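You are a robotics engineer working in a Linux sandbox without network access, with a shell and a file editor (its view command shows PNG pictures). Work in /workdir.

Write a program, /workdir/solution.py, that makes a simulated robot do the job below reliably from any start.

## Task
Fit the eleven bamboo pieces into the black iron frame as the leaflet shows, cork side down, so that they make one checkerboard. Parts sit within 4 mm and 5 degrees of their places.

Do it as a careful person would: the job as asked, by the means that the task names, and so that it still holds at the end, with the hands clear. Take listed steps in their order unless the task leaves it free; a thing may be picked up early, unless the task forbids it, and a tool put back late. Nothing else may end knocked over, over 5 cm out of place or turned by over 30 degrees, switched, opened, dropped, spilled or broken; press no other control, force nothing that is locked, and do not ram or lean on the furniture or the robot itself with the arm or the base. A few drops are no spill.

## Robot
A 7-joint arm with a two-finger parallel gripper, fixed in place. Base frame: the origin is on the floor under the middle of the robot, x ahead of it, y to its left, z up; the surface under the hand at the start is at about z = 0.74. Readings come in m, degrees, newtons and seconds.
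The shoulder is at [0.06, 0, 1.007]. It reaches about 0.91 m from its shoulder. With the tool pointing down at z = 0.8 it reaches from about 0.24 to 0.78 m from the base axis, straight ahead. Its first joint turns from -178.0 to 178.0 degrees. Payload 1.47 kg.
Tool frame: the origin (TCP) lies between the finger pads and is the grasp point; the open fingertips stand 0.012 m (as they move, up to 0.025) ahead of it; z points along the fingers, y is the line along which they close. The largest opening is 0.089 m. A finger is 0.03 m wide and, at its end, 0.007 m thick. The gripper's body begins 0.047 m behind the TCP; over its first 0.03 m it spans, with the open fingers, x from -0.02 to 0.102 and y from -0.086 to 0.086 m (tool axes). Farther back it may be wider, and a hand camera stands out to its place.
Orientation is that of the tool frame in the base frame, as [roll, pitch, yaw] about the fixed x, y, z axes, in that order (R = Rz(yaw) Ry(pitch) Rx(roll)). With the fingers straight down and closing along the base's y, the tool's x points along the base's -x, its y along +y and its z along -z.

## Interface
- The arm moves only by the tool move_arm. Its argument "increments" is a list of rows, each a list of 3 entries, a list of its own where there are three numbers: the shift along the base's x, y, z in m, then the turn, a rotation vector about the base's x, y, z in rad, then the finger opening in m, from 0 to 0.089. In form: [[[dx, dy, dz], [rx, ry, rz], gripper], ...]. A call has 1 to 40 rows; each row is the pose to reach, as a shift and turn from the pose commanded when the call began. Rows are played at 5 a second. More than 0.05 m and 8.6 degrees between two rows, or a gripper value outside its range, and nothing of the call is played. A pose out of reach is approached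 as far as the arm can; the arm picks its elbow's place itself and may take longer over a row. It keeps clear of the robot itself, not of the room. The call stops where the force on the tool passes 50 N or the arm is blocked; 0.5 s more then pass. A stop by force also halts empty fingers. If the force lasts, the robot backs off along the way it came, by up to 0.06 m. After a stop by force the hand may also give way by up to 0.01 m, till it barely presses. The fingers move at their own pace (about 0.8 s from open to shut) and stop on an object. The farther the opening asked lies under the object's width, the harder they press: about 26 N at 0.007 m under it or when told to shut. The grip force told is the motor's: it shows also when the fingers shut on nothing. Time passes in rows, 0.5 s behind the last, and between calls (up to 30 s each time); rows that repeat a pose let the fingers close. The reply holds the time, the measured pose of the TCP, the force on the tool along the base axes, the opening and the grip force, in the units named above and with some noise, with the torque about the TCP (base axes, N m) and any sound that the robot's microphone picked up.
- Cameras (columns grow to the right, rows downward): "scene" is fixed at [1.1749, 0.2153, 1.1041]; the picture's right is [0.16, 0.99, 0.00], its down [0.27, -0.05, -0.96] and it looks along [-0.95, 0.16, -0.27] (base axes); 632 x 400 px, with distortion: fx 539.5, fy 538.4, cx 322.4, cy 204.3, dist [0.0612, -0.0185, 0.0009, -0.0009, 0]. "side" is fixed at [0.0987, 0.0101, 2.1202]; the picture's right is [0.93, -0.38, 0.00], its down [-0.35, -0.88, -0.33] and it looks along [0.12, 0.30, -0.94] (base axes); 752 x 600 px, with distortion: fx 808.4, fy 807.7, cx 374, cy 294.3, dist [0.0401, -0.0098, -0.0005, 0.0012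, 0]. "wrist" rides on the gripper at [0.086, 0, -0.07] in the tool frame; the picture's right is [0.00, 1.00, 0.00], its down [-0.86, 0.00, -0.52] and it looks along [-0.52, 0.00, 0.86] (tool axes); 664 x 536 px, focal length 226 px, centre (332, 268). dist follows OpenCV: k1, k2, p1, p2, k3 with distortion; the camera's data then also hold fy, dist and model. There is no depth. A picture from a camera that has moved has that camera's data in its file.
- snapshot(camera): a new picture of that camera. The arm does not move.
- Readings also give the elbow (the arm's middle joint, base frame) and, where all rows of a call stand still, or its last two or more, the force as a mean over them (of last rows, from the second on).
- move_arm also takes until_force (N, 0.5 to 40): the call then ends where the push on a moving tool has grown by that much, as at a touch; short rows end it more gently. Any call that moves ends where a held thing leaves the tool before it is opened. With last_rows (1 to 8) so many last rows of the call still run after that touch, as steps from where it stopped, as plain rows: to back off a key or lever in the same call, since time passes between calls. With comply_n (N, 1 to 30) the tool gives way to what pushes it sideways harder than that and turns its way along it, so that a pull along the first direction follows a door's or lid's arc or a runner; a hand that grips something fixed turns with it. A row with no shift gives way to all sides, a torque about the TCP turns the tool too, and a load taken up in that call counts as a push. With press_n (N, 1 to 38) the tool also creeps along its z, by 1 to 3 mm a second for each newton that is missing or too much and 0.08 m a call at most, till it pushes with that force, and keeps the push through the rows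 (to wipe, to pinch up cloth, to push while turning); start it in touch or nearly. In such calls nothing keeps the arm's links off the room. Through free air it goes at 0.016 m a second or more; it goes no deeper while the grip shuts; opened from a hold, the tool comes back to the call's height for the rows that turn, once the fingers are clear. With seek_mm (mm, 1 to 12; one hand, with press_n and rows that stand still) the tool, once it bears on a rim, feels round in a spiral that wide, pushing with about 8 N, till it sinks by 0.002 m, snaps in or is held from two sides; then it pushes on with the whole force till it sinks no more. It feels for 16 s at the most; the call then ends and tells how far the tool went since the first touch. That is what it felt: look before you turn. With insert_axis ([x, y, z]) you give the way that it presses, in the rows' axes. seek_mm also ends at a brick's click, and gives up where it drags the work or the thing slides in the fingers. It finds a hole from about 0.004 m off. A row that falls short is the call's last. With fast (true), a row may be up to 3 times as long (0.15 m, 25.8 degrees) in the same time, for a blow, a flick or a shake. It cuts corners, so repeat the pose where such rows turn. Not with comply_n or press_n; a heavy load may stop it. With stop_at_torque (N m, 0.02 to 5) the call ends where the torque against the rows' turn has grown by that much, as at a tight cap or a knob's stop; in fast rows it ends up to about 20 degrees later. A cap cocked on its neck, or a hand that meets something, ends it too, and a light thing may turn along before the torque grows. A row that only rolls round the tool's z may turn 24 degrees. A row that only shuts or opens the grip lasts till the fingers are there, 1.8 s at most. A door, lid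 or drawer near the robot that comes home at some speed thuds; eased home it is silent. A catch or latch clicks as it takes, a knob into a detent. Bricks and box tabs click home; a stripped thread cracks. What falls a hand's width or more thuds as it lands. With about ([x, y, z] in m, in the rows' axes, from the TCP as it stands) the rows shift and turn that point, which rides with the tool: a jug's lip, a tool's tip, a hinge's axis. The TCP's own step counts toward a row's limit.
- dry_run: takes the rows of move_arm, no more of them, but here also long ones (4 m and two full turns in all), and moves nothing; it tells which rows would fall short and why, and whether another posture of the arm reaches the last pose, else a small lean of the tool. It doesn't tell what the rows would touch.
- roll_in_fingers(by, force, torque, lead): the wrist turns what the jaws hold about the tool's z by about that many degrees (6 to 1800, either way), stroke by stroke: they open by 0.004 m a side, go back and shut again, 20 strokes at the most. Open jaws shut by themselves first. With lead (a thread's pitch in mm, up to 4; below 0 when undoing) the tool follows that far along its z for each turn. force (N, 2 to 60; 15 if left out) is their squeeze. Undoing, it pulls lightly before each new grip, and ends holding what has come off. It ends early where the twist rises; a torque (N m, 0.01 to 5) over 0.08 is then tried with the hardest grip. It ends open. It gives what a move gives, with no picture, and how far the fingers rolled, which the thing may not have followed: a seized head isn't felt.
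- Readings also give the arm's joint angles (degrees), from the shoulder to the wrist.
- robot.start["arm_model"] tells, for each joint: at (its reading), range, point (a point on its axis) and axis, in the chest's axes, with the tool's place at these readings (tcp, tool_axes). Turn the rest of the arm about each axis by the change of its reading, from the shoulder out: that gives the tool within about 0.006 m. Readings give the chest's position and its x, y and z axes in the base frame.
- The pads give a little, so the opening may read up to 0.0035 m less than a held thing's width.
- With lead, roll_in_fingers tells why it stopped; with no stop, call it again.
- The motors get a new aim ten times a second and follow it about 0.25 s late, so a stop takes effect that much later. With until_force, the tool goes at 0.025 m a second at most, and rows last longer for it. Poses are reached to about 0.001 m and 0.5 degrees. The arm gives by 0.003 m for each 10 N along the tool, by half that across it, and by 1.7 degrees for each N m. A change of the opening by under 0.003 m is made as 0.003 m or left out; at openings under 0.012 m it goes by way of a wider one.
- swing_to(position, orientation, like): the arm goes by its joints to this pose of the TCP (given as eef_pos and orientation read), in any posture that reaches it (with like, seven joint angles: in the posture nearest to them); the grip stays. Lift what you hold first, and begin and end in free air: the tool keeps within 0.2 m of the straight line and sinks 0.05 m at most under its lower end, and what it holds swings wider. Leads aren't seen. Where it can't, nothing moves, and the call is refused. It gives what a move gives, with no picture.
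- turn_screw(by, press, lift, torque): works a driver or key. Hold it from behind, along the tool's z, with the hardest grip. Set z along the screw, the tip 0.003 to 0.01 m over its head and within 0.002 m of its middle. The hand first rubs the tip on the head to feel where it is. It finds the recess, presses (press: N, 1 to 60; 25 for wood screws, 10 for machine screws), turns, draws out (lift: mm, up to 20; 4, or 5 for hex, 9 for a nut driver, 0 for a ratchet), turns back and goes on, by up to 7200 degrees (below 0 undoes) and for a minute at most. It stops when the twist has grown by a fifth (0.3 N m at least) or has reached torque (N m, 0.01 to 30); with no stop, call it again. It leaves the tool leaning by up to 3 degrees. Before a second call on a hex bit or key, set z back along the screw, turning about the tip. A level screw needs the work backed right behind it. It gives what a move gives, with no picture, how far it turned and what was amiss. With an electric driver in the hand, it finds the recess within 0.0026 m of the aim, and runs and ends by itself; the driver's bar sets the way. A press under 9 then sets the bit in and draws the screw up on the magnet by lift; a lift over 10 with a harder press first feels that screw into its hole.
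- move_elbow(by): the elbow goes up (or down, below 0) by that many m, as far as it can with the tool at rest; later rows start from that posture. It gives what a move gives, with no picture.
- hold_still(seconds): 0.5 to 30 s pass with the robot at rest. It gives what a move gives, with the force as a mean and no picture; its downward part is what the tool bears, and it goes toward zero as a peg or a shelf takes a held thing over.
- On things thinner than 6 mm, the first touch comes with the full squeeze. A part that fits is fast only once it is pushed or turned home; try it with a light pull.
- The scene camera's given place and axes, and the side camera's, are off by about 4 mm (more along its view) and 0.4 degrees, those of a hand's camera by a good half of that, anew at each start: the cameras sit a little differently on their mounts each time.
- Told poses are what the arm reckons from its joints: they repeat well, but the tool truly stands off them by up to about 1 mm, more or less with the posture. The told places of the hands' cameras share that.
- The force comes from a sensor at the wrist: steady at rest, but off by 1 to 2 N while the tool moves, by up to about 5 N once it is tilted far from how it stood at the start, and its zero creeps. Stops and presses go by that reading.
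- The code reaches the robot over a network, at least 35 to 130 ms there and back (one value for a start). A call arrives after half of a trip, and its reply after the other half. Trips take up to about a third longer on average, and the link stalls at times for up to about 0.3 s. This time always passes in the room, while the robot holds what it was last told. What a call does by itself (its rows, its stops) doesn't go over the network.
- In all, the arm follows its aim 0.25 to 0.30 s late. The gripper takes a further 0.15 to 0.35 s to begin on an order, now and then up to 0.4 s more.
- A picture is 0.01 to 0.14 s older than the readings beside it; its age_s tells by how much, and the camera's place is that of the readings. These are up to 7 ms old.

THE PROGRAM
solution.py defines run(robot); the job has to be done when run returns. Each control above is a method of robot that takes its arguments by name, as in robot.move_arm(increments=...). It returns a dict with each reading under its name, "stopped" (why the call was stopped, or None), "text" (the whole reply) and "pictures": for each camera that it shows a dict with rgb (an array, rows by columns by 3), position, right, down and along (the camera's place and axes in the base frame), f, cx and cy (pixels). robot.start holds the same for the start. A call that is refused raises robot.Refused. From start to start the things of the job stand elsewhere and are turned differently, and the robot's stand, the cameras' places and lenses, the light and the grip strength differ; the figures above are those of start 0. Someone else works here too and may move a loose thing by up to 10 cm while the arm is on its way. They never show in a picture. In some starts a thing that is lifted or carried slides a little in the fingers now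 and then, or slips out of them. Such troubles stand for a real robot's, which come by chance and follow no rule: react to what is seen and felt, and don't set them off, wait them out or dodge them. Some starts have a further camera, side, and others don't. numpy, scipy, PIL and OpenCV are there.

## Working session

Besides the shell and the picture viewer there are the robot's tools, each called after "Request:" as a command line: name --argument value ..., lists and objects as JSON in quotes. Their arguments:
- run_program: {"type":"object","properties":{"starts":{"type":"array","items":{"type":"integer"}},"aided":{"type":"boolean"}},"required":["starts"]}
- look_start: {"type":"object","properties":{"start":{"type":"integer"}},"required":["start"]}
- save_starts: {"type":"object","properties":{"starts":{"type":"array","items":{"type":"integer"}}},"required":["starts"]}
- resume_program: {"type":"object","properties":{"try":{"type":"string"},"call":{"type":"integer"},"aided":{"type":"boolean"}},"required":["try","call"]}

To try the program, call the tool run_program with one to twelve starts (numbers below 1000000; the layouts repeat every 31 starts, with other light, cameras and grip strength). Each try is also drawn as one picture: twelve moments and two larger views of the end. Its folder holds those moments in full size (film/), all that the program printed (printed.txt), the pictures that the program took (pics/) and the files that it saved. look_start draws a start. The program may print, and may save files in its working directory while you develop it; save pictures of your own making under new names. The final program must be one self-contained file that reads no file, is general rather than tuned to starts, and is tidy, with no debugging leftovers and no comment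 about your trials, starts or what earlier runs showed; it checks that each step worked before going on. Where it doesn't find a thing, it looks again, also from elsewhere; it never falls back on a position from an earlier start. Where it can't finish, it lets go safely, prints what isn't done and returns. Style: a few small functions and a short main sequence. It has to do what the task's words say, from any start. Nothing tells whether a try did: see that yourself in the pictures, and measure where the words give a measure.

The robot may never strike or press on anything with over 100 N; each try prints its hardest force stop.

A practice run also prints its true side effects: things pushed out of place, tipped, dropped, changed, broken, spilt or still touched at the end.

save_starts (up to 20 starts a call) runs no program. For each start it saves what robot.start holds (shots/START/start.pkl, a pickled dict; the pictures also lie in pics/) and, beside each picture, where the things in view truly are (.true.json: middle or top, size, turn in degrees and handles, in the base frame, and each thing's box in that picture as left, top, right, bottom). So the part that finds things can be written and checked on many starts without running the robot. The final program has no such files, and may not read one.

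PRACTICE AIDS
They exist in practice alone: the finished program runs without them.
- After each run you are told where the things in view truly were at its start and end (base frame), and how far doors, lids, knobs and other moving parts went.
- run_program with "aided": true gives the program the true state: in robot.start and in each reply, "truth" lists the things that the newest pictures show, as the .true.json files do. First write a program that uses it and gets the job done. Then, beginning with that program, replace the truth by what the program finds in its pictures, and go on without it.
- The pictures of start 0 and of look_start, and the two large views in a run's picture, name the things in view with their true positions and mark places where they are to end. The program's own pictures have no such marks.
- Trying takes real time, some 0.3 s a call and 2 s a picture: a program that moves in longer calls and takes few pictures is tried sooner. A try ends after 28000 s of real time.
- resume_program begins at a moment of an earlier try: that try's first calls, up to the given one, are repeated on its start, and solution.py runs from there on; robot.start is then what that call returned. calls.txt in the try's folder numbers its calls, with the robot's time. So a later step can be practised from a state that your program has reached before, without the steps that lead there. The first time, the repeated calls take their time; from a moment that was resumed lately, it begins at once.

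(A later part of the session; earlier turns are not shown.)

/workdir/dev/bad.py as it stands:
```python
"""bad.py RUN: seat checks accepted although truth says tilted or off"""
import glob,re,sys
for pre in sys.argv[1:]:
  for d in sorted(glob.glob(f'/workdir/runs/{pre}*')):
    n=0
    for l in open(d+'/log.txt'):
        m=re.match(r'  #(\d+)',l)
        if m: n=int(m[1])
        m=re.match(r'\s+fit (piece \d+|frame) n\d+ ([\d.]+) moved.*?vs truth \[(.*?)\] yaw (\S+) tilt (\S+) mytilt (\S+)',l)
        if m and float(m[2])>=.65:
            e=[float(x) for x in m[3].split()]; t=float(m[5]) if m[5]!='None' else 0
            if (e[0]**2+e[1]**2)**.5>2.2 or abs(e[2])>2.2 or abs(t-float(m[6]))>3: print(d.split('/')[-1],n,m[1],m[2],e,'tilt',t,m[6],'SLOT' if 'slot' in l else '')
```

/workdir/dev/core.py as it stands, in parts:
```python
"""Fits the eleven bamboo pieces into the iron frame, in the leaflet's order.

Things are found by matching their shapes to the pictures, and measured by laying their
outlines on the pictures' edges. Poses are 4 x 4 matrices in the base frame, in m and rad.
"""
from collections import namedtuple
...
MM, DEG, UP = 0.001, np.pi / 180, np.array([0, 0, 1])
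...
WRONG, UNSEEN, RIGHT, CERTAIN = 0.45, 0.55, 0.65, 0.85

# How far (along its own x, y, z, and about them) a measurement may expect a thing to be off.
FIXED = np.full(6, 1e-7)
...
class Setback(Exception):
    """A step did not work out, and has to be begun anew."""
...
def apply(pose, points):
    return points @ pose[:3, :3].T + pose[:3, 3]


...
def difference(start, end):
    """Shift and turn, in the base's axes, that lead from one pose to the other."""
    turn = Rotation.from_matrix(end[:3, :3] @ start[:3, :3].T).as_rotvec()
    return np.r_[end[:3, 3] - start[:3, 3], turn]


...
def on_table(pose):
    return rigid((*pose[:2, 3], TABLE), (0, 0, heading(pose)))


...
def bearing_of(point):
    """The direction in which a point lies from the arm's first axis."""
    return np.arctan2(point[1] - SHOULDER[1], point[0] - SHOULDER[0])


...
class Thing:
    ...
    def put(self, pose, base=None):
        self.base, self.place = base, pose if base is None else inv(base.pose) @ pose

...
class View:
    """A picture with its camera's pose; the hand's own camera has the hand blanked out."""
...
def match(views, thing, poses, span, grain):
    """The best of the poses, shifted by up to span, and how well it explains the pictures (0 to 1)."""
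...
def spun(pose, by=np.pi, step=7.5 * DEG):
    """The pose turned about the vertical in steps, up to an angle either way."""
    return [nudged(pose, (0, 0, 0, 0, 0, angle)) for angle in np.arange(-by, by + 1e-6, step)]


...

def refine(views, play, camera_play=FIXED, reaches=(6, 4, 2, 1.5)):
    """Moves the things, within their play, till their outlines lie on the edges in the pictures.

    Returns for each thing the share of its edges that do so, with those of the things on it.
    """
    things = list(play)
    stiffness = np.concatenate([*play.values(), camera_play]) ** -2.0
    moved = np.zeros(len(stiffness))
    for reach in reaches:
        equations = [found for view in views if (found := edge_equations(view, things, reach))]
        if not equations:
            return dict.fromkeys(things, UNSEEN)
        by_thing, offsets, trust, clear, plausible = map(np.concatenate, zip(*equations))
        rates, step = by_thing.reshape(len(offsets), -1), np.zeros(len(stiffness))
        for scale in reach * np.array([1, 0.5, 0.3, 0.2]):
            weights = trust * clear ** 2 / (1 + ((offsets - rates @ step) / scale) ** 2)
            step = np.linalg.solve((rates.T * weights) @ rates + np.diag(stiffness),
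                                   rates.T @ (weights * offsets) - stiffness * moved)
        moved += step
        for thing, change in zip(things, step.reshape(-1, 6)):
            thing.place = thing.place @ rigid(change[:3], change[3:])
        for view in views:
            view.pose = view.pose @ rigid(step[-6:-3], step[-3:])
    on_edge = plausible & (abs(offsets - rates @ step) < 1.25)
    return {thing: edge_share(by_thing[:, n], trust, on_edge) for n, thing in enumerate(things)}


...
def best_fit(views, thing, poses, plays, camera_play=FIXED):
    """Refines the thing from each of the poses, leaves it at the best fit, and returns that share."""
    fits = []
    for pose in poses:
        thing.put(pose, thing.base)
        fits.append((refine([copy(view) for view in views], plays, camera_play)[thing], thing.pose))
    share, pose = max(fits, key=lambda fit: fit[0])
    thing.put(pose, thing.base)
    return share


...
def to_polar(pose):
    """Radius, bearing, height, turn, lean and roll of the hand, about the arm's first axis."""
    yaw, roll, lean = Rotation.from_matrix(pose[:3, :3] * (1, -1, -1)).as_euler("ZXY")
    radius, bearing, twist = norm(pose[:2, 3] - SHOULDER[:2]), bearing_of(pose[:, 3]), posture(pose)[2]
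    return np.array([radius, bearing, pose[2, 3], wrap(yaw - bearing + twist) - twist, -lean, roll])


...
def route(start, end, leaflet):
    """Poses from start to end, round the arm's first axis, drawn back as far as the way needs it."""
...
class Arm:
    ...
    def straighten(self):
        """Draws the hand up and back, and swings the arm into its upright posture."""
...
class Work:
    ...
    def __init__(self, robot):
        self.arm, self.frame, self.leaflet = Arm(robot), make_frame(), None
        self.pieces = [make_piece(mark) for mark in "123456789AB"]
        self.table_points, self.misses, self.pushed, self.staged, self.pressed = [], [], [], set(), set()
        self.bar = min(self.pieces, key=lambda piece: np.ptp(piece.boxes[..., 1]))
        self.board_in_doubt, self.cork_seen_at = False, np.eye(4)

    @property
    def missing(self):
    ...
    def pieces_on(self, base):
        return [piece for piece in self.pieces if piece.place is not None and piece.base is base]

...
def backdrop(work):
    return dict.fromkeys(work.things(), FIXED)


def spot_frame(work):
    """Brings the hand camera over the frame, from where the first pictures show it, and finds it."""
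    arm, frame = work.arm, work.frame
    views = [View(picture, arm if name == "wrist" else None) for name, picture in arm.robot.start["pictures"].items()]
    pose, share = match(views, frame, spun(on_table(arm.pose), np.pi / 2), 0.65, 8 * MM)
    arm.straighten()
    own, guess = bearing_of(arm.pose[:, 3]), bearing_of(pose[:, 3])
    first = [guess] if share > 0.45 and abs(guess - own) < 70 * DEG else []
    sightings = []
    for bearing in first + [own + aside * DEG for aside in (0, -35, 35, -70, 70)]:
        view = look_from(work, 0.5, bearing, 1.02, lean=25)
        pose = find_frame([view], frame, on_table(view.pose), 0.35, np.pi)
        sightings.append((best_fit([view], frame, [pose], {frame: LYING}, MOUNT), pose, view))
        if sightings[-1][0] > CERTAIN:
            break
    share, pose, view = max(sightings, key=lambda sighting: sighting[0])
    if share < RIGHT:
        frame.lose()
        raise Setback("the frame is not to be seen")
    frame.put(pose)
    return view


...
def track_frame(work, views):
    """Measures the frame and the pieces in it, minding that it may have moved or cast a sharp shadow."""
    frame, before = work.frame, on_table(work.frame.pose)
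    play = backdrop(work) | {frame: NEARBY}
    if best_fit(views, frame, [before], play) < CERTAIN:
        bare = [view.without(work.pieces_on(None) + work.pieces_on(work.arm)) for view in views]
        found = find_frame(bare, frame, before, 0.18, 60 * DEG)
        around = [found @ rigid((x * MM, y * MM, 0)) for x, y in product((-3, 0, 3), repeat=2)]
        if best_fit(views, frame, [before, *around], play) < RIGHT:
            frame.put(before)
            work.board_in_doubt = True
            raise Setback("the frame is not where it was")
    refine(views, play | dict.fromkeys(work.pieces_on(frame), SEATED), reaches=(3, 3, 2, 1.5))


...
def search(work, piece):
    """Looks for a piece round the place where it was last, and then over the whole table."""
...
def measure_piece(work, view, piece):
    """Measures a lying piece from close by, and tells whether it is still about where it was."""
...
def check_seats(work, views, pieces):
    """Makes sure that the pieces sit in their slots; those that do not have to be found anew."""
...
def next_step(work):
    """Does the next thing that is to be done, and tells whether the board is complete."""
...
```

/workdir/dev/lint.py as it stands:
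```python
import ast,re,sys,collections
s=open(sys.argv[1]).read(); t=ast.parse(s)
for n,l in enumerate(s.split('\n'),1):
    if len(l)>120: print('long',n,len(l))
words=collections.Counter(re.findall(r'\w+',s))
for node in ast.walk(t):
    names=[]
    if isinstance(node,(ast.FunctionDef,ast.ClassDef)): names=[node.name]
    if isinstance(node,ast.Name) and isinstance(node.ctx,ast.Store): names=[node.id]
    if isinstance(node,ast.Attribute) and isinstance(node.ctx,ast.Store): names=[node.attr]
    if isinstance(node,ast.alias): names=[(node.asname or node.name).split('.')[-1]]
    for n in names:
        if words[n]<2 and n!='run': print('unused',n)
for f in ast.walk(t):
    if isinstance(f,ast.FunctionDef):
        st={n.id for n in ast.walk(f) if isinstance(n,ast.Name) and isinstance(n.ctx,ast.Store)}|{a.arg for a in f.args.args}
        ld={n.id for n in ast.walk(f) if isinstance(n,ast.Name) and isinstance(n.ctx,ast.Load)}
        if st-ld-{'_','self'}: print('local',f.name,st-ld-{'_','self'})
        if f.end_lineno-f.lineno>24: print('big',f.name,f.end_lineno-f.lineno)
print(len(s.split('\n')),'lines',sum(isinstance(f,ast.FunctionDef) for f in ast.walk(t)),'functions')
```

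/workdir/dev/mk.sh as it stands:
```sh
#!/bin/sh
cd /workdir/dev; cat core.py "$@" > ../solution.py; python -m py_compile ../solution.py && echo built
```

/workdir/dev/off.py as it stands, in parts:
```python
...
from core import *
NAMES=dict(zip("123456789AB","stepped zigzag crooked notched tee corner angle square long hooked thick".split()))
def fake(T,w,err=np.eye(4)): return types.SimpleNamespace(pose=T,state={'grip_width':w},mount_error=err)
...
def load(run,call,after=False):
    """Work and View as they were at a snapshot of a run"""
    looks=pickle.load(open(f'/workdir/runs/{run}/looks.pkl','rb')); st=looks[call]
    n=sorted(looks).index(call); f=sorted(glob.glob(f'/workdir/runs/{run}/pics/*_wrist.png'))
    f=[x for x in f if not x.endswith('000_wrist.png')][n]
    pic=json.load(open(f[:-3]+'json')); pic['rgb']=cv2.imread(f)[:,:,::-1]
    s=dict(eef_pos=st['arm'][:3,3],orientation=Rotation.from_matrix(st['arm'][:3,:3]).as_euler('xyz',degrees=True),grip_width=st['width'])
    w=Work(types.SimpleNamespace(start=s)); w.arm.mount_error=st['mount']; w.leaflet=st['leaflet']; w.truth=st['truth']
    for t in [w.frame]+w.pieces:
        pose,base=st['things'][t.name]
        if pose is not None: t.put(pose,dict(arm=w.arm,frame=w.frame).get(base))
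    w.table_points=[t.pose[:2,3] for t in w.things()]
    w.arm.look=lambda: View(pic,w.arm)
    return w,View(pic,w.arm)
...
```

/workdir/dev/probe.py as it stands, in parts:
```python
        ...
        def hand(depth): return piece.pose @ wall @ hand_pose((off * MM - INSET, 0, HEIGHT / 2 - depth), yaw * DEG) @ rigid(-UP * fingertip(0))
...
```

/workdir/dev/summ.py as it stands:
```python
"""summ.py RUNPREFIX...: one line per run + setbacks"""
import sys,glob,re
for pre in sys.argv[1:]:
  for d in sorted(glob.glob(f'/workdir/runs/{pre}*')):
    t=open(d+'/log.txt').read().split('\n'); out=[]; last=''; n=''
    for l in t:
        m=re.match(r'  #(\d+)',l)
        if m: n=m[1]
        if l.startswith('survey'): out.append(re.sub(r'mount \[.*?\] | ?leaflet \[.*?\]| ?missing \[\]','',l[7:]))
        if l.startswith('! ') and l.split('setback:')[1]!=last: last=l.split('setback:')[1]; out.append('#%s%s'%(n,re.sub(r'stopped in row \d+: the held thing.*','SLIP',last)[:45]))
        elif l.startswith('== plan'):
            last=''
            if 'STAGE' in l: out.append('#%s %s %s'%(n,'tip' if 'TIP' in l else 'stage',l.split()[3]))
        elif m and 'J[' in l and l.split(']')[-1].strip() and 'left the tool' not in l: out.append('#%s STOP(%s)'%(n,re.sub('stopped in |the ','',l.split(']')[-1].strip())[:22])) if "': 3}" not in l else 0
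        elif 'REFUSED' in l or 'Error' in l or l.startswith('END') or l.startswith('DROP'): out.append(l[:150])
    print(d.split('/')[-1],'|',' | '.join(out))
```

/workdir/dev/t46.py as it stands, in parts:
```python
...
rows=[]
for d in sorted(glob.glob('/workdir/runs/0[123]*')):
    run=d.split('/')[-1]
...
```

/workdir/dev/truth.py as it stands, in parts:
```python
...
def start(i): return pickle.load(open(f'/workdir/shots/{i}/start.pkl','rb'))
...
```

View /workdir/dev/g.png

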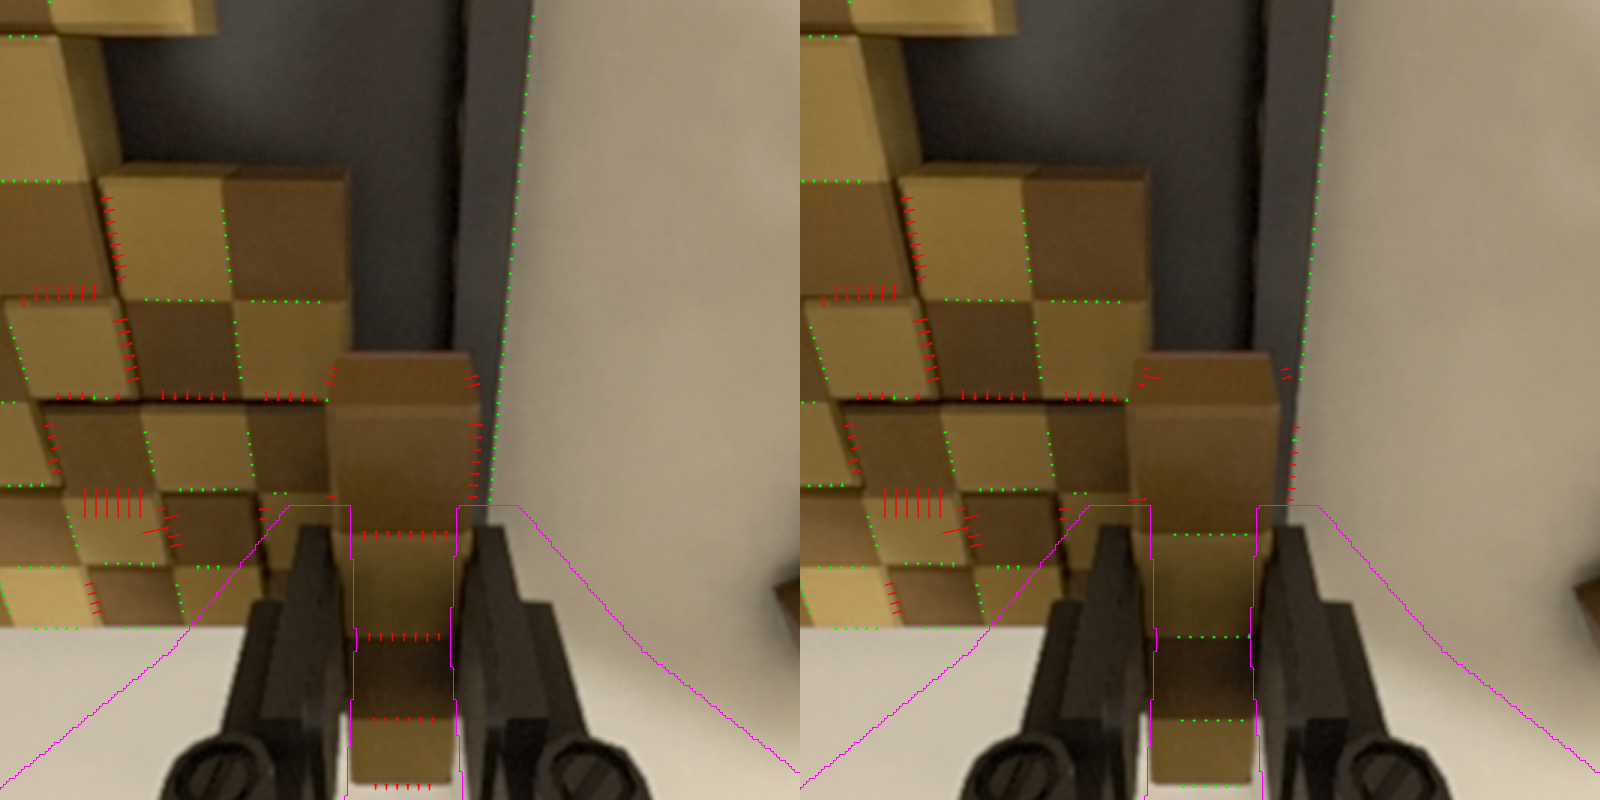

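```bash
cd /workdir/dev; cat > t49.py <<'E'
from off import *
import glob,re
rows=[]
for d in sorted(glob.glob('/workdir/runs/0[123]*')):
    run=d.split('/')[-1]
    if run<'017' or run[:3] in('020','021','022','023','024'): continue
    for call,st in pickle.load(open(d+'/looks.pkl','rb')).items():
        if any(b=='arm' for _,b in st['things'].values()): rows.append((run,call))
out=[]
for run,call in rows[int(sys.argv[1])::2]:
    w,v=load(run,call); p=w.pieces_on(w.arm)[0]; before=p.pose; closing=abs(p.place[1,:3])
    play = backdrop(w) | {p: np.r_[3 * MM - 2 * MM * closing, 0.2 * DEG + 3 * DEG * closing]}
    tr=w.truth[NAMES['%X'%int(p.name.split()[1])]+' bamboo piece']; res=[]
    for reaches in [(6,4,2,1.5),(3,3,2,1.5),(2,2,2,1.5)]:
        p.put(before,w.arm); s=refine([copy(v)],play,FIXED,reaches)[p]; d=difference(before,p.pose)
        res.append([s,norm(d[:3])/MM,norm(d[3:])/DEG,*(apply(p.pose,UP*.01)-tr['centre'])/MM,tr.get('tilt',0)])
    out.append((run,call,p.name,np.array(res)))
pickle.dump(out,open(f't49_{sys.argv[1]}.pkl','wb'))
E
(python t49.py 0 & python t49.py 1; wait) 2>&1 | tail; cat > t50.py <<'E'
import pickle,numpy as np
np.set_printoptions(suppress=True,linewidth=200)
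out=sum([pickle.load(open(f't49_{k}.pkl','rb')) for k in (0,1)],[])
R=np.array([o[3] for o in out]); print(len(R))
ok=(R[...,0]>=.65)&(R[...,1]<3)&(R[...,2]<3); e=np.hypot(R[...,3],R[...,4])
for k in (1,2):
    b=np.where(R[:,k,0]>R[:,0,0],k,0); i=np.arange(len(R)); 
    print(k,'ok',ok[:,0].sum(),ok[i,b].sum(),'err',np.round(np.percentile(e[ok[:,0],0],[50,90,99,100]),2),np.round(np.percentile(e[i,b][ok[i,b]],[50,90,99,100]),2))
    for n in i:
        if ok[n,0]!=ok[n,b[n]] or (ok[n,0] and abs(e[n,0]-e[n,b[n]])>.5): print(out[n][:3],np.round(R[n,0],2),np.round(R[n,k],2))
E
python t50.py
```

```text
790
1 ok 771 772 err [0.67 1.3  2.04 2.85] [0.67 1.29 2.01 2.61]
('032_start356', 191, 'piece 9') [ 0.91  1.45  0.51 -0.76 -1.09  0.48  0.  ] [ 0.95  1.22  0.22  0.19 -0.75  0.89  0.  ]
('032_start360', 160, 'piece 9') [ 0.67  1.95  0.66  0.6  -2.78  0.81  0.  ] [ 0.96  0.72  0.02 -0.51 -0.82 -0.24  0.  ]
('019_start61', 142, 'piece 6') [ 0.52  0.96  0.89 -1.57  0.6   0.24  0.  ] [ 0.92  0.93  0.43 -0.36  0.23 -0.48  0.  ]
2 ok 771 773 err [0.67 1.3  2.04 2.85] [0.67 1.29 2.   2.61]
('031_start343', 159, 'piece 6') [0.85 0.77 0.39 0.05 0.52 0.24 3.  ] [ 0.92  1.18  2.19  0.08  1.12 -0.25  3.  ]
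('032_start356', 191, 'piece 9') [ 0.91  1.45  0.51 -0.76 -1.09  0.48  0.  ] [ 0.95  1.22  0.22  0.2  -0.75  0.89  0.  ]
('032_start360', 160, 'piece 9') [ 0.67  1.95  0.66  0.6  -2.78  0.81  0.  ] [ 0.96  0.72  0.02 -0.51 -0.82 -0.24  0.  ]
('019_start61', 142, 'piece 6') [ 0.52  0.96  0.89 -1.57  0.6   0.24  0.  ] [ 0.92  0.92  0.42 -0.36  0.23 -0.47  0.  ]
('031_start341', 119, 'piece 6') [ 0.93  1.83  3.66 -0.07  0.31  1.9   1.  ] [ 0.94  0.93  0.08 -0.13  0.22  0.53  1.  ]
```

```bash
cd /workdir/dev; cat > ed16.py <<'E'
s=open('core.py').read()
def rep(a,b):
    global s
    assert s.count(a)==1,a
    s=s.replace(a,b)
rep('''# How far (along its own''','''# How many pixels from an outline its edges are sought, pass by pass.
WIDE, NARROW = (6, 4, 2, 1.5), (3, 3, 2, 1.5)

# How far (along its own''')
rep("camera_play=FIXED, reaches=(6, 4, 2, 1.5)):","camera_play=FIXED, reaches=WIDE):")
rep('''    for pose in poses:
        thing.put(pose, thing.base)
        fits.append((refine([copy(view) for view in views], plays, camera_play)[thing], thing.pose))
''','''    for pose, reaches in product(poses, (WIDE, NARROW)):
        thing.put(pose, thing.base)
        fits.append((refine([copy(view) for view in views], plays, camera_play, reaches)[thing], thing.pose))
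''')
rep("SEATED), reaches=(3, 3, 2, 1.5))","SEATED), reaches=NARROW)")
open('core.py','w').write(s)
E
python ed16.py; cat > t51.py <<'E'
from off import *
import glob,re,core
rows=[]
for d in sorted(glob.glob('/workdir/runs/0[123]*')):
    run=d.split('/')[-1]
    if run<'014' or run[:3] in('020','021','022','023','024'): continue
    n=0; kind=None; snaps=[]; insp=False
    for l in open(d+'/log.txt'):
        m=re.match(r'  #(\d+) (\w+)',l)
        if m:
            n=int(m[1])
            if m[2]=='snapshot': snaps.append(n)
        if l.startswith(' > '):
            insp=kind=='inspect'; kind=l[3:].strip()
        m=re.match(r'\s+fit piece (\d+) n\d+ ([\d.]+) moved',l)
        if m and kind in('check_seats','measure_piece') and (float(m[2])<.86 or re.search(r'tilt ([3-9]|\d\d)',l)):
            rows.append((run,tuple(snaps[-3:] if insp and kind=='check_seats' else snaps[-1:]),kind,int(m[1])))
N=core.NARROW
for run,calls,kind,k in rows[int(sys.argv[1])::2]:
    res=[]
    for narrow in (core.WIDE,N):
        core.NARROW=narrow
        w,v=load(run,calls[-1]); views=[load(run,c)[1] for c in calls[:-1]]+[v]; p=w.pieces[k-1]
        if p.place is None: break
        try:
            r=measure_piece(w,v,p) if kind=='measure_piece' else check_seats(w,views,[p])
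            res.append((True,p.pose))
        except Setback as e: res.append((p.place is not None and 'frame' not in str(e),p.pose if p.place is not None else None))
    if len(res)<2: continue
    tr=w.truth[NAMES['%X'%k]+' bamboo piece']; e=[None if x[1] is None else np.round((apply(x[1],UP*.01)-tr['centre'])/MM,1) for x in res]
    diff=res[0][0]!=res[1][0] or (res[0][0] and norm(e[0]-e[1])>.7)
    print('DIFF' if diff else 'same',run,calls,kind,k,res[0][0],res[1][0],e,'tilt',tr.get('tilt'),flush=True)
E
(python t51.py 0 > t51_0.txt & python t51.py 1 > t51_1.txt; wait) 2>&1 | tail; cat t51_?.txt | wc -l; grep -h DIFF t51_?.txt; echo; grep -h 'same.*check_seats.*True True' t51_?.txt | grep -v 'tilt [012]\b' | grep -v 'tilt 90' | cut -c1-200
```

```text
226
DIFF 014_start2 (489,) measure_piece 10 True True [array([-1. ,  0.2,  2. ]), array([-0.2, -0.1,  1.5])] tilt 180
DIFF 015_start3 (166,) measure_piece 5 True True [array([-0.8, -0.2,  0.5]), array([-0.1, -0.2, -0.2])] tilt 180
DIFF 027_start163 (299,) measure_piece 9 True True [array([ 0.2, -0.6,  0.3]), array([ 0.2, -1.3,  0.4])] tilt 32

same 030_start330 (36,) check_seats 1 True True [array([-1.8, -0. , -3.6]), array([-1.8, -0. , -3.6])] tilt 8
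```

```bash
cd /workdir/dev; cp core.py core_v13.py; cat stress.py; cat stress3.py; ./mk.sh trailer.py stress.py
```

```text
import random as _random
_DROPS = dict(left=5, p=0.35)
def _tamper(f, k):
    w = _S["work"]; rows = k["increments"]
    _random.seed(_S["n"] * 1000 + int(abs(w.arm.pose[0, 3]) * 1e4))
    if not (w.pieces_on(w.arm) and w.arm.holding and len(rows) >= 6 and "until_force" not in k and _DROPS["left"] and _random.random() < _DROPS["p"]):
        return f(**k)
    _DROPS["left"] -= 1
    n = max(len(rows) - _random.choice([0, 1, 2, 2, 3, 3, 4, 5]), 3)
    wide = min(w.arm.state["grip_width"] + 0.012, WIDEST)
    f(increments=rows[:n - 2] + [[a, b, wide] for a, b, _ in rows[n - 2:n]])
    o = dict(f(increments=[[[0, 0, 0], [0, 0, 0], rows[0][2]]] * 3)); o["stopped"] = "stopped in row 1: the held thing left the tool (test)"
    return o

# the frame is believed elsewhere now and then; pieces are dropped just beside their slots
import random as _random
_LEFT = dict(frame=3, drop=5)
def _seed(k): _random.seed(_S["n"] * 1000 + k + int(abs(_S["work"].arm.pose[0, 3]) * 1e4))
def _shake(work, k):
    _seed(k)
    if _LEFT["frame"] and _random.random() < 0.12:
        _LEFT["frame"] -= 1
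        a, d = _random.uniform(-np.pi, 0), _random.uniform(0.03, 0.1)
        change = np.r_[apply(rigid(turn=(0, 0, heading(work.leaflet))), d * np.array([np.cos(a), np.sin(a), 0])), 0, 0, _random.uniform(-20, 20) * DEG]
        work.frame.put(nudged(work.frame.pose, change)); L("DROP frame belief", _mm(change))
_advance, _insert, _settle = advance, insert, Arm.settle
def advance(work, piece): _shake(work, 1); _advance(work, piece)
def insert(work, piece): _shake(work, 2); _insert(work, piece)
def _settle2(self, goal):
    _seed(3)
    if _LEFT["drop"] and len(_S["work"].pieces_on(_S["work"].frame)) > 1 and _random.random() < 0.45:
        _LEFT["drop"] -= 1
        a, d = _random.uniform(-np.pi, np.pi), _random.choice([0.002, 0.0025, 0.003, 0.004, 0.006, 0.01])
        change = np.array([d * np.cos(a), d * np.sin(a), 0, 0, 0, _random.uniform(-4, 4) * DEG]); L("DROP beside", _mm(change))
        _settle(self, nudged(goal, change))
        was = self.opening; self.set_fingers(self.state["grip_width"] + 0.008); self.opening = self.state["grip_width"]
        raise Setback("stopped in row 1: the held thing left the tool (test)")
    _settle(self, goal)
Arm.settle = _settle2
built
```

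Request:
run_program --starts '[371,373,392,400,402,418]' --aided true

```text
start 371: the program ran to its end; ended at 522 s after 292 calls; force stops 0; side effects: none; picture: runs/033_start371/film.png
truly, at the start (base frame, m): iron frame middle [0.412, 0.521, 0.749], turned -1.0 degrees; long bamboo piece middle [0.643, 0.485, 0.75], turned 149.0 degrees; square bamboo piece middle [0.311, 0.374, 0.75], turned 138.0 degrees; corner bamboo piece middle [0.25, 0.301, 0.75], turned 69.0 degrees; hooked bamboo piece middle [0.218, 0.573, 0.75], turned 70.0 degrees; stepped bamboo piece middle [0.674, 0.3, 0.75], turned -81.0 degrees; tee bamboo piece middle [0.14, 0.339, 0.75], turned -179.0 degrees; notched bamboo piece middle [0.548, 0.534, 0.75], turned 89.0 degrees; thick bamboo piece middle [0.442, 0.354, 0.75], turned -76.0 degrees; zigzag bamboo piece middle [0.124, 0.483, 0.75], turned -14.0 degrees; angle bamboo piece middle [0.609, 0.382, 0.75], turned -63.0 degrees; crooked bamboo piece middle [0.226, 0.386, 0.75], turned 173.0 degrees; half corn cob middle [-0.01, 0.328, 0.762], turned -10.0 degrees; corn holder middle [0.034, 0.47, 0.749], turned 160.0 degrees; corn holder middle [-0.053, 0.454, 0.749], turned 120.0 degrees; corn holder middle [-0.007, 0.566, 0.749], turned -165.0 degrees
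truly, at the end (base frame, m): iron frame middle [0.412, 0.521, 0.749], turned -1.0 degrees; long bamboo piece middle [0.369, 0.448, 0.758], turned -1.0 degrees; square bamboo piece middle [0.412, 0.478, 0.758], turned 179.0 degrees; corner bamboo piece middle [0.349, 0.5, 0.758], turned -1.0 degrees; hooked bamboo piece middle [0.432, 0.467, 0.758], turned -2.0 degrees; stepped bamboo piece middle [0.349, 0.531, 0.758], turned -2.0 degrees; tee bamboo piece middle [0.475, 0.507, 0.758], turned -1.0 degrees; notched bamboo piece middle [0.465, 0.539, 0.758], turned -1.0 degrees; thick bamboo piece middle [0.473, 0.465, 0.758], turned -1.0 degrees; zigzag bamboo piece middle [0.381, 0.531, 0.758], turned -1.0 degrees; angle bamboo piece middle [0.359, 0.49, 0.758], turned -1.0 degrees; crooked bamboo piece middle [0.423, 0.53, 0.758], turned 179.0 degrees; leaflet middle [0.41, 0.737, 0.873], turned 0.0 degrees; corn holder middle [0.034, 0.47, 0.749], turned 160.0 degrees; corn holder middle [-0.007, 0.566, 0.749], turned -165.0 degrees; half corn cob middle [-0.01, 0.328, 0.762], turned -10.0 degrees
All eleven pieces sit in the frame.
calls 287 seated 11 cpu 63 tilted {}

start 373: the program ran to its end; ended at 546 s after 315 calls; force stops 0; side effects: none; picture: runs/033_start373/film.png
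truly, at the start (base frame, m): iron frame middle [0.562, -0.005, 0.749], turned -94.0 degrees; long bamboo piece middle [0.362, -0.038, 0.75], turned -101.0 degrees; square bamboo piece middle [0.37, -0.217, 0.75], turned -164.0 degrees; corner bamboo piece middle [0.638, -0.235, 0.75], turned 153.0 degrees; hooked bamboo piece middle [0.434, 0.144, 0.75], turned -97.0 degrees; stepped bamboo piece middle [0.342, 0.059, 0.75], turned -171.0 degrees; tee bamboo piece middle [0.41, 0.289, 0.75], turned -37.0 degrees; notched bamboo piece middle [0.593, -0.153, 0.75], turned 18.0 degrees; thick bamboo piece middle [0.54, 0.159, 0.75], turned 89.0 degrees; zigzag bamboo piece middle [0.648, 0.264, 0.75], turned -170.0 degrees; angle bamboo piece middle [0.459, -0.176, 0.75], turned -112.0 degrees; crooked bamboo piece middle [0.532, 0.268, 0.75], turned -28.0 degrees; leaflet middle [0.787, -0.01, 0.873], turned -90.0 degrees
truly, at the end (base frame, m): iron frame middle [0.562, -0.005, 0.749], turned -94.0 degrees; long bamboo piece middle [0.491, 0.042, 0.758], turned -94.0 degrees; square bamboo piece middle [0.519, -0.002, 0.758], turned -94.0 degrees; corner bamboo piece middle [0.545, 0.059, 0.758], turned -95.0 degrees; hooked bamboo piece middle [0.507, -0.022, 0.758], turned -94.0 degrees; stepped bamboo piece middle [0.576, 0.057, 0.758], turned -94.0 degrees; tee bamboo piece middle [0.546, -0.067, 0.758], turned -94.0 degrees; notched bamboo piece middle [0.578, -0.059, 0.758], turned -94.0 degrees; thick bamboo piece middle [0.504, -0.063, 0.758], turned -94.0 degrees; zigzag bamboo piece middle [0.574, 0.025, 0.758], turned -94.0 degrees; angle bamboo piece middle [0.534, 0.05, 0.758], turned -94.0 degrees; crooked bamboo piece middle [0.571, -0.017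, 0.758], turned -94.0 degrees; leaflet middle [0.787, -0.01, 0.873], turned -90.0 degrees; corn holder middle [0.521, 0.366, 0.749], turned 70.0 degrees; half corn cob middle [0.378, 0.41, 0.762], turned -100.0 degrees; corn holder middle [0.616, 0.407, 0.749], turned 105.0 degrees
All eleven pieces sit in the frame.
calls 310 seated 11 cpu 60 tilted {}

start 392: the program ran to its end; ended at 548 s after 321 calls; force stops 0; side effects: none; picture: runs/033_start392/film.png
truly, at the start (base frame, m): iron frame middle [0.722, -0.049, 0.749], turned -95.0 degrees; long bamboo piece middle [0.773, 0.132, 0.75], turned -111.0 degrees; square bamboo piece middle [0.61, 0.096, 0.75], turned 148.0 degrees; corner bamboo piece middle [0.708, -0.214, 0.75], turned 158.0 degrees; hooked bamboo piece middle [0.648, 0.274, 0.75], turned -4.0 degrees; stepped bamboo piece middle [0.819, -0.217, 0.75], turned -101.0 degrees; tee bamboo piece middle [0.528, 0.045, 0.75], turned -15.0 degrees; notched bamboo piece middle [0.606, -0.215, 0.75], turned -61.0 degrees; thick bamboo piece middle [0.823, 0.303, 0.75], turned 61.0 degrees; zigzag bamboo piece middle [0.673, 0.183, 0.75], turned 29.0 degrees; angle bamboo piece middle [0.491, -0.162, 0.75], turned 74.0 degrees; crooked bamboo piece middle [0.509, 0.314, 0.75], turned -21.0 degrees
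truly, at the end (base frame, m): iron frame middle [0.722, -0.049, 0.749], turned -95.0 degrees; long bamboo piece middle [0.651, -0.001, 0.758], turned -95.0 degrees; square bamboo piece middle [0.679, -0.045, 0.758], turned 85.0 degrees; corner bamboo piece middle [0.705, 0.015, 0.758], turned -95.0 degrees; hooked bamboo piece middle [0.667, -0.065, 0.758], turned -95.0 degrees; stepped bamboo piece middle [0.736, 0.013, 0.758], turned -95.0 degrees; tee bamboo piece middle [0.705, -0.111, 0.758], turned -95.0 degrees; notched bamboo piece middle [0.737, -0.104, 0.758], turned -95.0 degrees; thick bamboo piece middle [0.663, -0.107, 0.758], turned -95.0 degrees; zigzag bamboo piece middle [0.734, -0.019, 0.758], turned -95.0 degrees; angle bamboo piece middle [0.694, 0.006, 0.758], turned -95.0 degrees; crooked bamboo piece middle [0.73, -0.061, 0.758], turned -95.0 degrees; leaflet middle [0.937, 0.04, 0.873], turned -90.0 degrees
All eleven pieces sit in the frame.
calls 316 seated 11 cpu 69 tilted {}

start 400: the program ran to its end; ended at 747 s after 409 calls; force stops 0; side effects: none; picture: runs/033_start400/film.png
truly, at the start (base frame, m): iron frame middle [0.411, 0.5, 0.749], turned 0.0 degrees; long bamboo piece middle [0.382, 0.322, 0.75], turned -108.0 degrees; square bamboo piece middle [0.64, 0.489, 0.75], turned 1.0 degrees; corner bamboo piece middle [0.631, 0.299, 0.75], turned 72.0 degrees; hooked bamboo piece middle [0.251, 0.403, 0.75], turned -112.0 degrees; stepped bamboo piece middle [0.501, 0.34, 0.75], turned 174.0 degrees; tee bamboo piece middle [0.234, 0.557, 0.75], turned -74.0 degrees; notched bamboo piece middle [0.574, 0.577, 0.75], turned 75.0 degrees; thick bamboo piece middle [0.121, 0.366, 0.75],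 turned 13.0 degrees; zigzag bamboo piece middle [0.157, 0.477, 0.75], turned 175.0 degrees; angle bamboo piece middle [0.613, 0.391, 0.75], turned -52.0 degrees; crooked bamboo piece middle [0.111, 0.593, 0.75], turned -76.0 degrees; half corn cob middle [-0.01, 0.328, 0.762], turned -10.0 degrees; corn holder middle [-0.053, 0.454, 0.749], turned 120.0 degrees; corn holder middle [0.034, 0.47, 0.749], turned 160.0 degrees; half corn cob middle [-0.19, 0.328, 0.762], turned -4.0 degrees
truly, at the end (base frame, m): iron frame middle [0.411, 0.5, 0.749], turned 0.0 degrees; long bamboo piece middle [0.369, 0.425, 0.758], turned 0.0 degrees; square bamboo piece middle [0.412, 0.457, 0.758], turned -180.0 degrees; corner bamboo piece middle [0.348, 0.478, 0.758], turned 0.0 degrees; hooked bamboo piece middle [0.432, 0.447, 0.758], turned 0.0 degrees; stepped bamboo piece middle [0.349, 0.509, 0.758], turned 0.0 degrees; tee bamboo piece middle [0.474, 0.489, 0.758], turned 0.0 degrees; notched bamboo piece middle [0.464, 0.52, 0.758], turned 0.0 degrees; thick bamboo piece middle [0.474, 0.447, 0.758], turned 0.0 degrees; zigzag bamboo piece middle [0.38, 0.509, 0.758], turned 0.0 degrees; angle bamboo piece middle [0.359, 0.467, 0.758], turned 0.0 degrees; crooked bamboo piece middle [0.422, 0.51, 0.758], turned 1.0 degrees; leaflet middle [0.41, 0.737, 0.873], turned 0.0 degrees; corn holder middle [0.034, 0.47, 0.749], turned 160.0 degrees; corn holder middle [-0.007, 0.566, 0.749], turned -165.0 degrees; half corn cob middle [-0.01, 0.328, 0.762], turned -10.0 degrees
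All eleven pieces sit in the frame.
calls 404 seated 11 cpu 90 tilted {}

start 402: the program ran to its end; ended at 607 s after 344 calls; force stops 0; side effects: none; picture: runs/033_start402/film.png
truly, at the start (base frame, m): iron frame middle [0.412, 0.521, 0.749], turned -1.0 degrees; long bamboo piece middle [0.643, 0.485, 0.75], turned 149.0 degrees; square bamboo piece middle [0.311, 0.374, 0.75], turned 138.0 degrees; corner bamboo piece middle [0.25, 0.301, 0.75], turned 69.0 degrees; hooked bamboo piece middle [0.218, 0.573, 0.75], turned 70.0 degrees; stepped bamboo piece middle [0.674, 0.3, 0.75], turned -81.0 degrees; tee bamboo piece middle [0.14, 0.339, 0.75], turned -179.0 degrees; notched bamboo piece middle [0.548, 0.534, 0.75], turned 89.0 degrees; thick bamboo piece middle [0.442, 0.354, 0.75], turned -76.0 degrees; zigzag bamboo piece middle [0.124, 0.483, 0.75], turned -14.0 degrees; angle bamboo piece middle [0.609, 0.382, 0.75], turned -63.0 degrees; crooked bamboo piece middle [0.226, 0.386, 0.75], turned 173.0 degrees; half corn cob middle [-0.01, 0.328, 0.762], turned -10.0 degrees; corn holder middle [0.034, 0.47, 0.749], turned 160.0 degrees; corn holder middle [-0.053, 0.454, 0.749], turned 120.0 degrees; corn holder middle [-0.007, 0.566, 0.749], turned -165.0 degrees
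truly, at the end (base frame, m): iron frame middle [0.412, 0.521, 0.749], turned -1.0 degrees; long bamboo piece middle [0.368, 0.448, 0.758], turned -1.0 degrees; square bamboo piece middle [0.41, 0.478, 0.758], turned 178.0 degrees; corner bamboo piece middle [0.348, 0.501, 0.758], turned -1.0 degrees; hooked bamboo piece middle [0.431, 0.467, 0.758], turned -1.0 degrees; stepped bamboo piece middle [0.349, 0.532, 0.758], turned -1.0 degrees; tee bamboo piece middle [0.475, 0.508, 0.758], turned -2.0 degrees; notched bamboo piece middle [0.466, 0.54, 0.758], turned -2.0 degrees; thick bamboo piece middle [0.474, 0.465, 0.758], turned -1.0 degrees; zigzag bamboo piece middle [0.381, 0.531, 0.758], turned -1.0 degrees; angle bamboo piece middle [0.359, 0.49, 0.758], turned -2.0 degrees; crooked bamboo piece middle [0.423, 0.53, 0.758], turned 179.0 degrees; leaflet middle [0.41, 0.737, 0.873], turned 0.0 degrees; corn holder middle [0.034, 0.47, 0.749], turned 160.0 degrees; corn holder middle [-0.007, 0.566, 0.749], turned -165.0 degrees; half corn cob middle [-0.01, 0.328, 0.762], turned -10.0 degrees
All eleven pieces sit in the frame.
calls 339 seated 11 cpu 76 tilted {}

start 418: the program ran to its end; ended at 775 s after 414 calls; force stops 0; side effects: none; picture: runs/033_start418/film.png
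truly, at the start (base frame, m): iron frame middle [0.518, 0.51, 0.749], turned 85.0 degrees; long bamboo piece middle [0.438, 0.331, 0.75], turned -87.0 degrees; square bamboo piece middle [0.495, 0.362, 0.75], turned -177.0 degrees; corner bamboo piece middle [0.712, 0.295, 0.75], turned -2.0 degrees; hooked bamboo piece middle [0.576, 0.318, 0.75], turned -100.0 degrees; stepped bamboo piece middle [0.695, 0.368, 0.75], turned 42.0 degrees; tee bamboo piece middle [0.329, 0.367, 0.75], turned -127.0 degrees; notched bamboo piece middle [0.69, 0.579, 0.75], turned -24.0 degrees; thick bamboo piece middle [0.36, 0.484, 0.75], turned 116.0 degrees; zigzag bamboo piece middle [0.189, 0.555, 0.75], turned -130.0 degrees; angle bamboo piece middle [0.697, 0.461, 0.75], turned 74.0 degrees; crooked bamboo piece middle [0.176, 0.329, 0.75], turned -87.0 degrees; leaflet middle [0.466, 0.731, 0.873], turned -1.0 degrees
truly, at the end (base frame, m): iron frame middle [0.518, 0.51, 0.749], turned 85.0 degrees; long bamboo piece middle [0.588, 0.462, 0.758], turned 85.0 degrees; square bamboo piece middle [0.561, 0.507, 0.758], turned 85.0 degrees; corner bamboo piece middle [0.534, 0.446, 0.758], turned 85.0 degrees; hooked bamboo piece middle [0.573, 0.526, 0.758], turned 85.0 degrees; stepped bamboo piece middle [0.503, 0.448, 0.758], turned 85.0 degrees; tee bamboo piece middle [0.535, 0.572, 0.758], turned 85.0 degrees; notched bamboo piece middle [0.503, 0.564, 0.758], turned 85.0 degrees; thick bamboo piece middle [0.577, 0.568, 0.758], turned 85.0 degrees; zigzag bamboo piece middle [0.506, 0.48, 0.758], turned 85.0 degrees; angle bamboo piece middle [0.545, 0.455, 0.758], turned 84.0 degrees; crooked bamboo piece middle [0.509, 0.521, 0.758], turned 85.0 degrees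; leaflet middle [0.466, 0.731, 0.873], turned -1.0 degrees; corn holder middle [0.084, 0.47, 0.749], turned 160.0 degrees; corn holder middle [0.043, 0.566, 0.749], turned -165.0 degrees; half corn cob middle [0.04, 0.328, 0.762], turned -10.0 degrees
All eleven pieces sit in the frame.
calls 409 seated 11 cpu 76 tilted {}
```

```bash
cd /workdir/dev; python summ.py 033; python bad.py 033 | grep -v ' [5-9] frame'
```

```text
033_start371 |  | #20 SLIP | #46 STOP(row 9: force on tool c) | #62 SLIP | #116 SLIP | #132 SLIP | #150 SLIP | END seated 11
033_start373 |  | #59 SLIP | #99 SLIP | #152 SLIP | #167 SLIP | #175 tip 6 | #182 SLIP | END seated 11
033_start392 |  | #23 SLIP | #53 SLIP | #86 SLIP | #118 SLIP | #154 SLIP | #279 stage 11 | END seated 11
033_start400 |  | #16 piece 1 is not where it was | #49 SLIP | #116 SLIP | #148 SLIP | #156 tip 6 | #159 piece 6 is not where it was | #167 tip 6 | #188 tip 6 | #215 SLIP | #230 SLIP | #238 tip 6 | #354 piece 10 has slid in the fingers | END seated 11
033_start402 |  | #56 SLIP | #90 SLIP | #147 SLIP | #183 SLIP | #198 SLIP | #231 piece 8 has slid in the fingers | #265 SLIP | END seated 11
033_start418 |  | #19 SLIP | #29 piece 1 is not where it was | #60 SLIP | #76 SLIP | #127 stage 4 | #135 SLIP | #146 stage 4 | #154 SLIP | #168 SLIP | #177 tip 4 | #204 SLIP | #239 piece 5 has slid in the fingers | END seated 11
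033_start371 28 piece 1 0.96 [0.2, -0.1, 0.3] tilt 0.0 4 
033_start373 191 piece 6 0.95 [1.1, 0.2, -0.8] tilt 0.0 4 
033_start400 156 piece 6 0.79 [-0.5, -1.9, 0.3] tilt 167.0 159 
```

```bash
cd /workdir/dev; cat > t52.py <<'E'
from off import *
import glob
res=[]
for d in sorted(glob.glob('/workdir/runs/03[0123]*')):
    L=pickle.load(open(d+'/looks.pkl','rb')); ks=sorted(L)
    first=next(L[k] for k in ks if all(p is not None for p,_ in L[k]['things'].values()))
    hull=cv2.convexHull(np.float32([p[:2,3] for p,_ in first['things'].values()]))
    for a,b in zip(ks,ks[1:]):
        held=[n for n,(p,base) in L[b]['things'].items() if base=='arm']
        if held and L[a]['things'][held[0]][1] is None:
            R=route(L[a]['arm'],L[b]['arm'],L[b]['leaflet']); 
            o=[cv2.pointPolygonTest(hull,tuple(map(float,p[:2,3])),True) for p in R]
            res.append((round(min(o)*1000),round(o[0]*1000),d.split('/')[-1],b,held[0],np.round(R[int(np.argmin(o))][:2,3],2).tolist(),round(min(to_polar(p)[0] for p in R),2)))
res.sort(); print(len(res))
for r in res[:14]: print(r)
E
python t52.py
```

```text
430
(-45, 54, '031_start347', 84, 'piece 4', [0.47, 0.58], np.float64(0.51))
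(-36, -34, '031_start345', 37, 'piece 2', [0.04, 0.65], np.float64(0.64))
(-31, -31, '030_start225', 57, 'piece 2', [0.19, 0.56], np.float64(0.58))
(-31, -27, '031_start346', 95, 'piece 5', [0.13, 0.59], np.float64(0.59))
(-29, -29, '031_start352', 43, 'piece 2', [0.25, 0.6], np.float64(0.62))
(-28, 7, '031_start346', 72, 'piece 4', [0.29, 0.6], np.float64(0.64))
(-27, -27, '032_start357', 62, 'piece 2', [0.15, 0.6], np.float64(0.55))
(-26, -26, '031_start344', 65, 'piece 3', [0.09, 0.52], np.float64(0.52))
(-23, -23, '032_start356', 42, 'piece 2', [0.17, 0.56], np.float64(0.57))
(-22, -22, '030_start305', 53, 'piece 3', [0.13, 0.3], np.float64(0.31))
(-21, -21, '032_start365', 43, 'piece 2', [0.22, 0.57], np.float64(0.59))
(-20, -20, '030_start301', 36, 'piece 2', [0.09, 0.43], np.float64(0.43))
(-19, -19, '030_start225', 75, 'piece 3', [0.14, 0.42], np.float64(0.42))
(-19, -19, '032_start370', 39, 'piece 2', [0.03, 0.57], np.float64(0.57))
```

```bash
cd /workdir/dev; cat > ed17.py <<'E'
s=open('core.py').read()
def rep(a,b):
    global s
    assert s.count(a)==1,a
    s=s.replace(a,b)
rep('''def spot_frame(work):
    """Brings the hand camera over the frame, from where the first pictures show it, and finds it."""
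    arm, frame = work.arm, work.frame
    views = [View(picture, arm if name == "wrist" else None) for name, picture in arm.robot.start["pictures"].items()]
    pose, share = match(views, frame, spun(on_table(arm.pose), np.pi / 2), 0.65, 8 * MM)
    arm.straighten()
    own, guess = bearing_of(arm.pose[:, 3]), bearing_of(pose[:, 3])
    first = [guess] if share > 0.45 and abs(guess - own) < 70 * DEG else []
    sightings = []
    for bearing in first + [own + aside * DEG for aside in (0, -35, 35, -70, 70)]:
''','''def likely_bearings(arm, frame):
    """Where to look for the frame: where the first pictures show it, then to both sides of the hand."""
    views = [View(picture, arm if name == "wrist" else None) for name, picture in arm.state["pictures"].items()]
    pose, share = match(views, frame, spun(on_table(arm.pose), np.pi / 2), 0.65, 8 * MM)
    own, guess = bearing_of(arm.pose[:, 3]), bearing_of(pose[:, 3])
    first = [guess] if share > 0.45 and abs(guess - own) < 70 * DEG else []
    return first + [own + aside * DEG for aside in (0, -35, 35, -70, 70)]


def spot_frame(work):
    """Finds the frame with the hand's camera, and returns the view that shows it best."""
    frame, sightings = work.frame, []
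    work.arm.straighten()
    for bearing in work.bearings:
''')
rep('''        self.board_in_doubt, self.cork_seen_at = False, np.eye(4)
''','''        self.board_in_doubt, self.cork_seen_at = False, np.eye(4)
        self.bearings = likely_bearings(self.arm, self.frame)
''')
rep('''Things are found by matching their shapes to the pictures, and measured by laying their
outlines on the pictures' edges. Poses are 4 x 4 matrices in the base frame, in m and rad.
''','''The hand's camera surveys the table. Each piece is then measured from close by, taken,
measured again over its slot, lowered by feel and checked. A piece that was moved or has
slipped is found anew, and turned cork side down if it has fallen over. See next_step.

Things are found by matching their shapes to the pictures, and measured by laying their
outlines on the pictures' edges. Poses are 4 x 4 matrices in the base frame, in m and rad.
''')
open('core.py','w').write(s)
E
python ed17.py; python lint.py core.py; sed -i 's/^NAMES=dict/core.likely_bearings=lambda *a: []\nNAMES=dict/' off.py
cat > stress5.py <<'E'

# first survey fails; later a piece is never found
PATIENCE = 7
_sf, _n5 = spot_frame, [0]
def spot_frame(work):
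    global RIGHT, CERTAIN
    _n5[0] += 1; keep = RIGHT, CERTAIN
    if _n5[0] == 1: RIGHT = CERTAIN = 2
    try: return _sf(work)
    finally: RIGHT, CERTAIN = keep
_hover = hover_over_slot
def hover_over_slot(work, piece):
    _hover(work, piece)
    if piece.name == "piece 2": raise Setback("test: never goes in")
E
./mk.sh trailer.py stress5.py; grep -n '#' core.py | grep -v '# ------'
```

```text
big outline 27
1370 lines 138 functions
built
24:# The leaflet's board, with the handle at the top and a dark cell at the top left.
46:# So many steps may pass without one more piece being seated.
49:# Tones of blocks; they also number the layers of a picture's evidence.
52:# Shares of a thing's edges that lie where they should.
55:# How many pixels from an outline its edges are sought, pass by pass.
58:# How far (along its own x, y, z, and about them) a measurement may expect a thing to be off.
130:# The turns that lay a piece on its cork, on each of its sides, and on its top.
749:# The hand's pose in the piece's axes, and how the piece is turned when put down, unless it goes to its slot.
```

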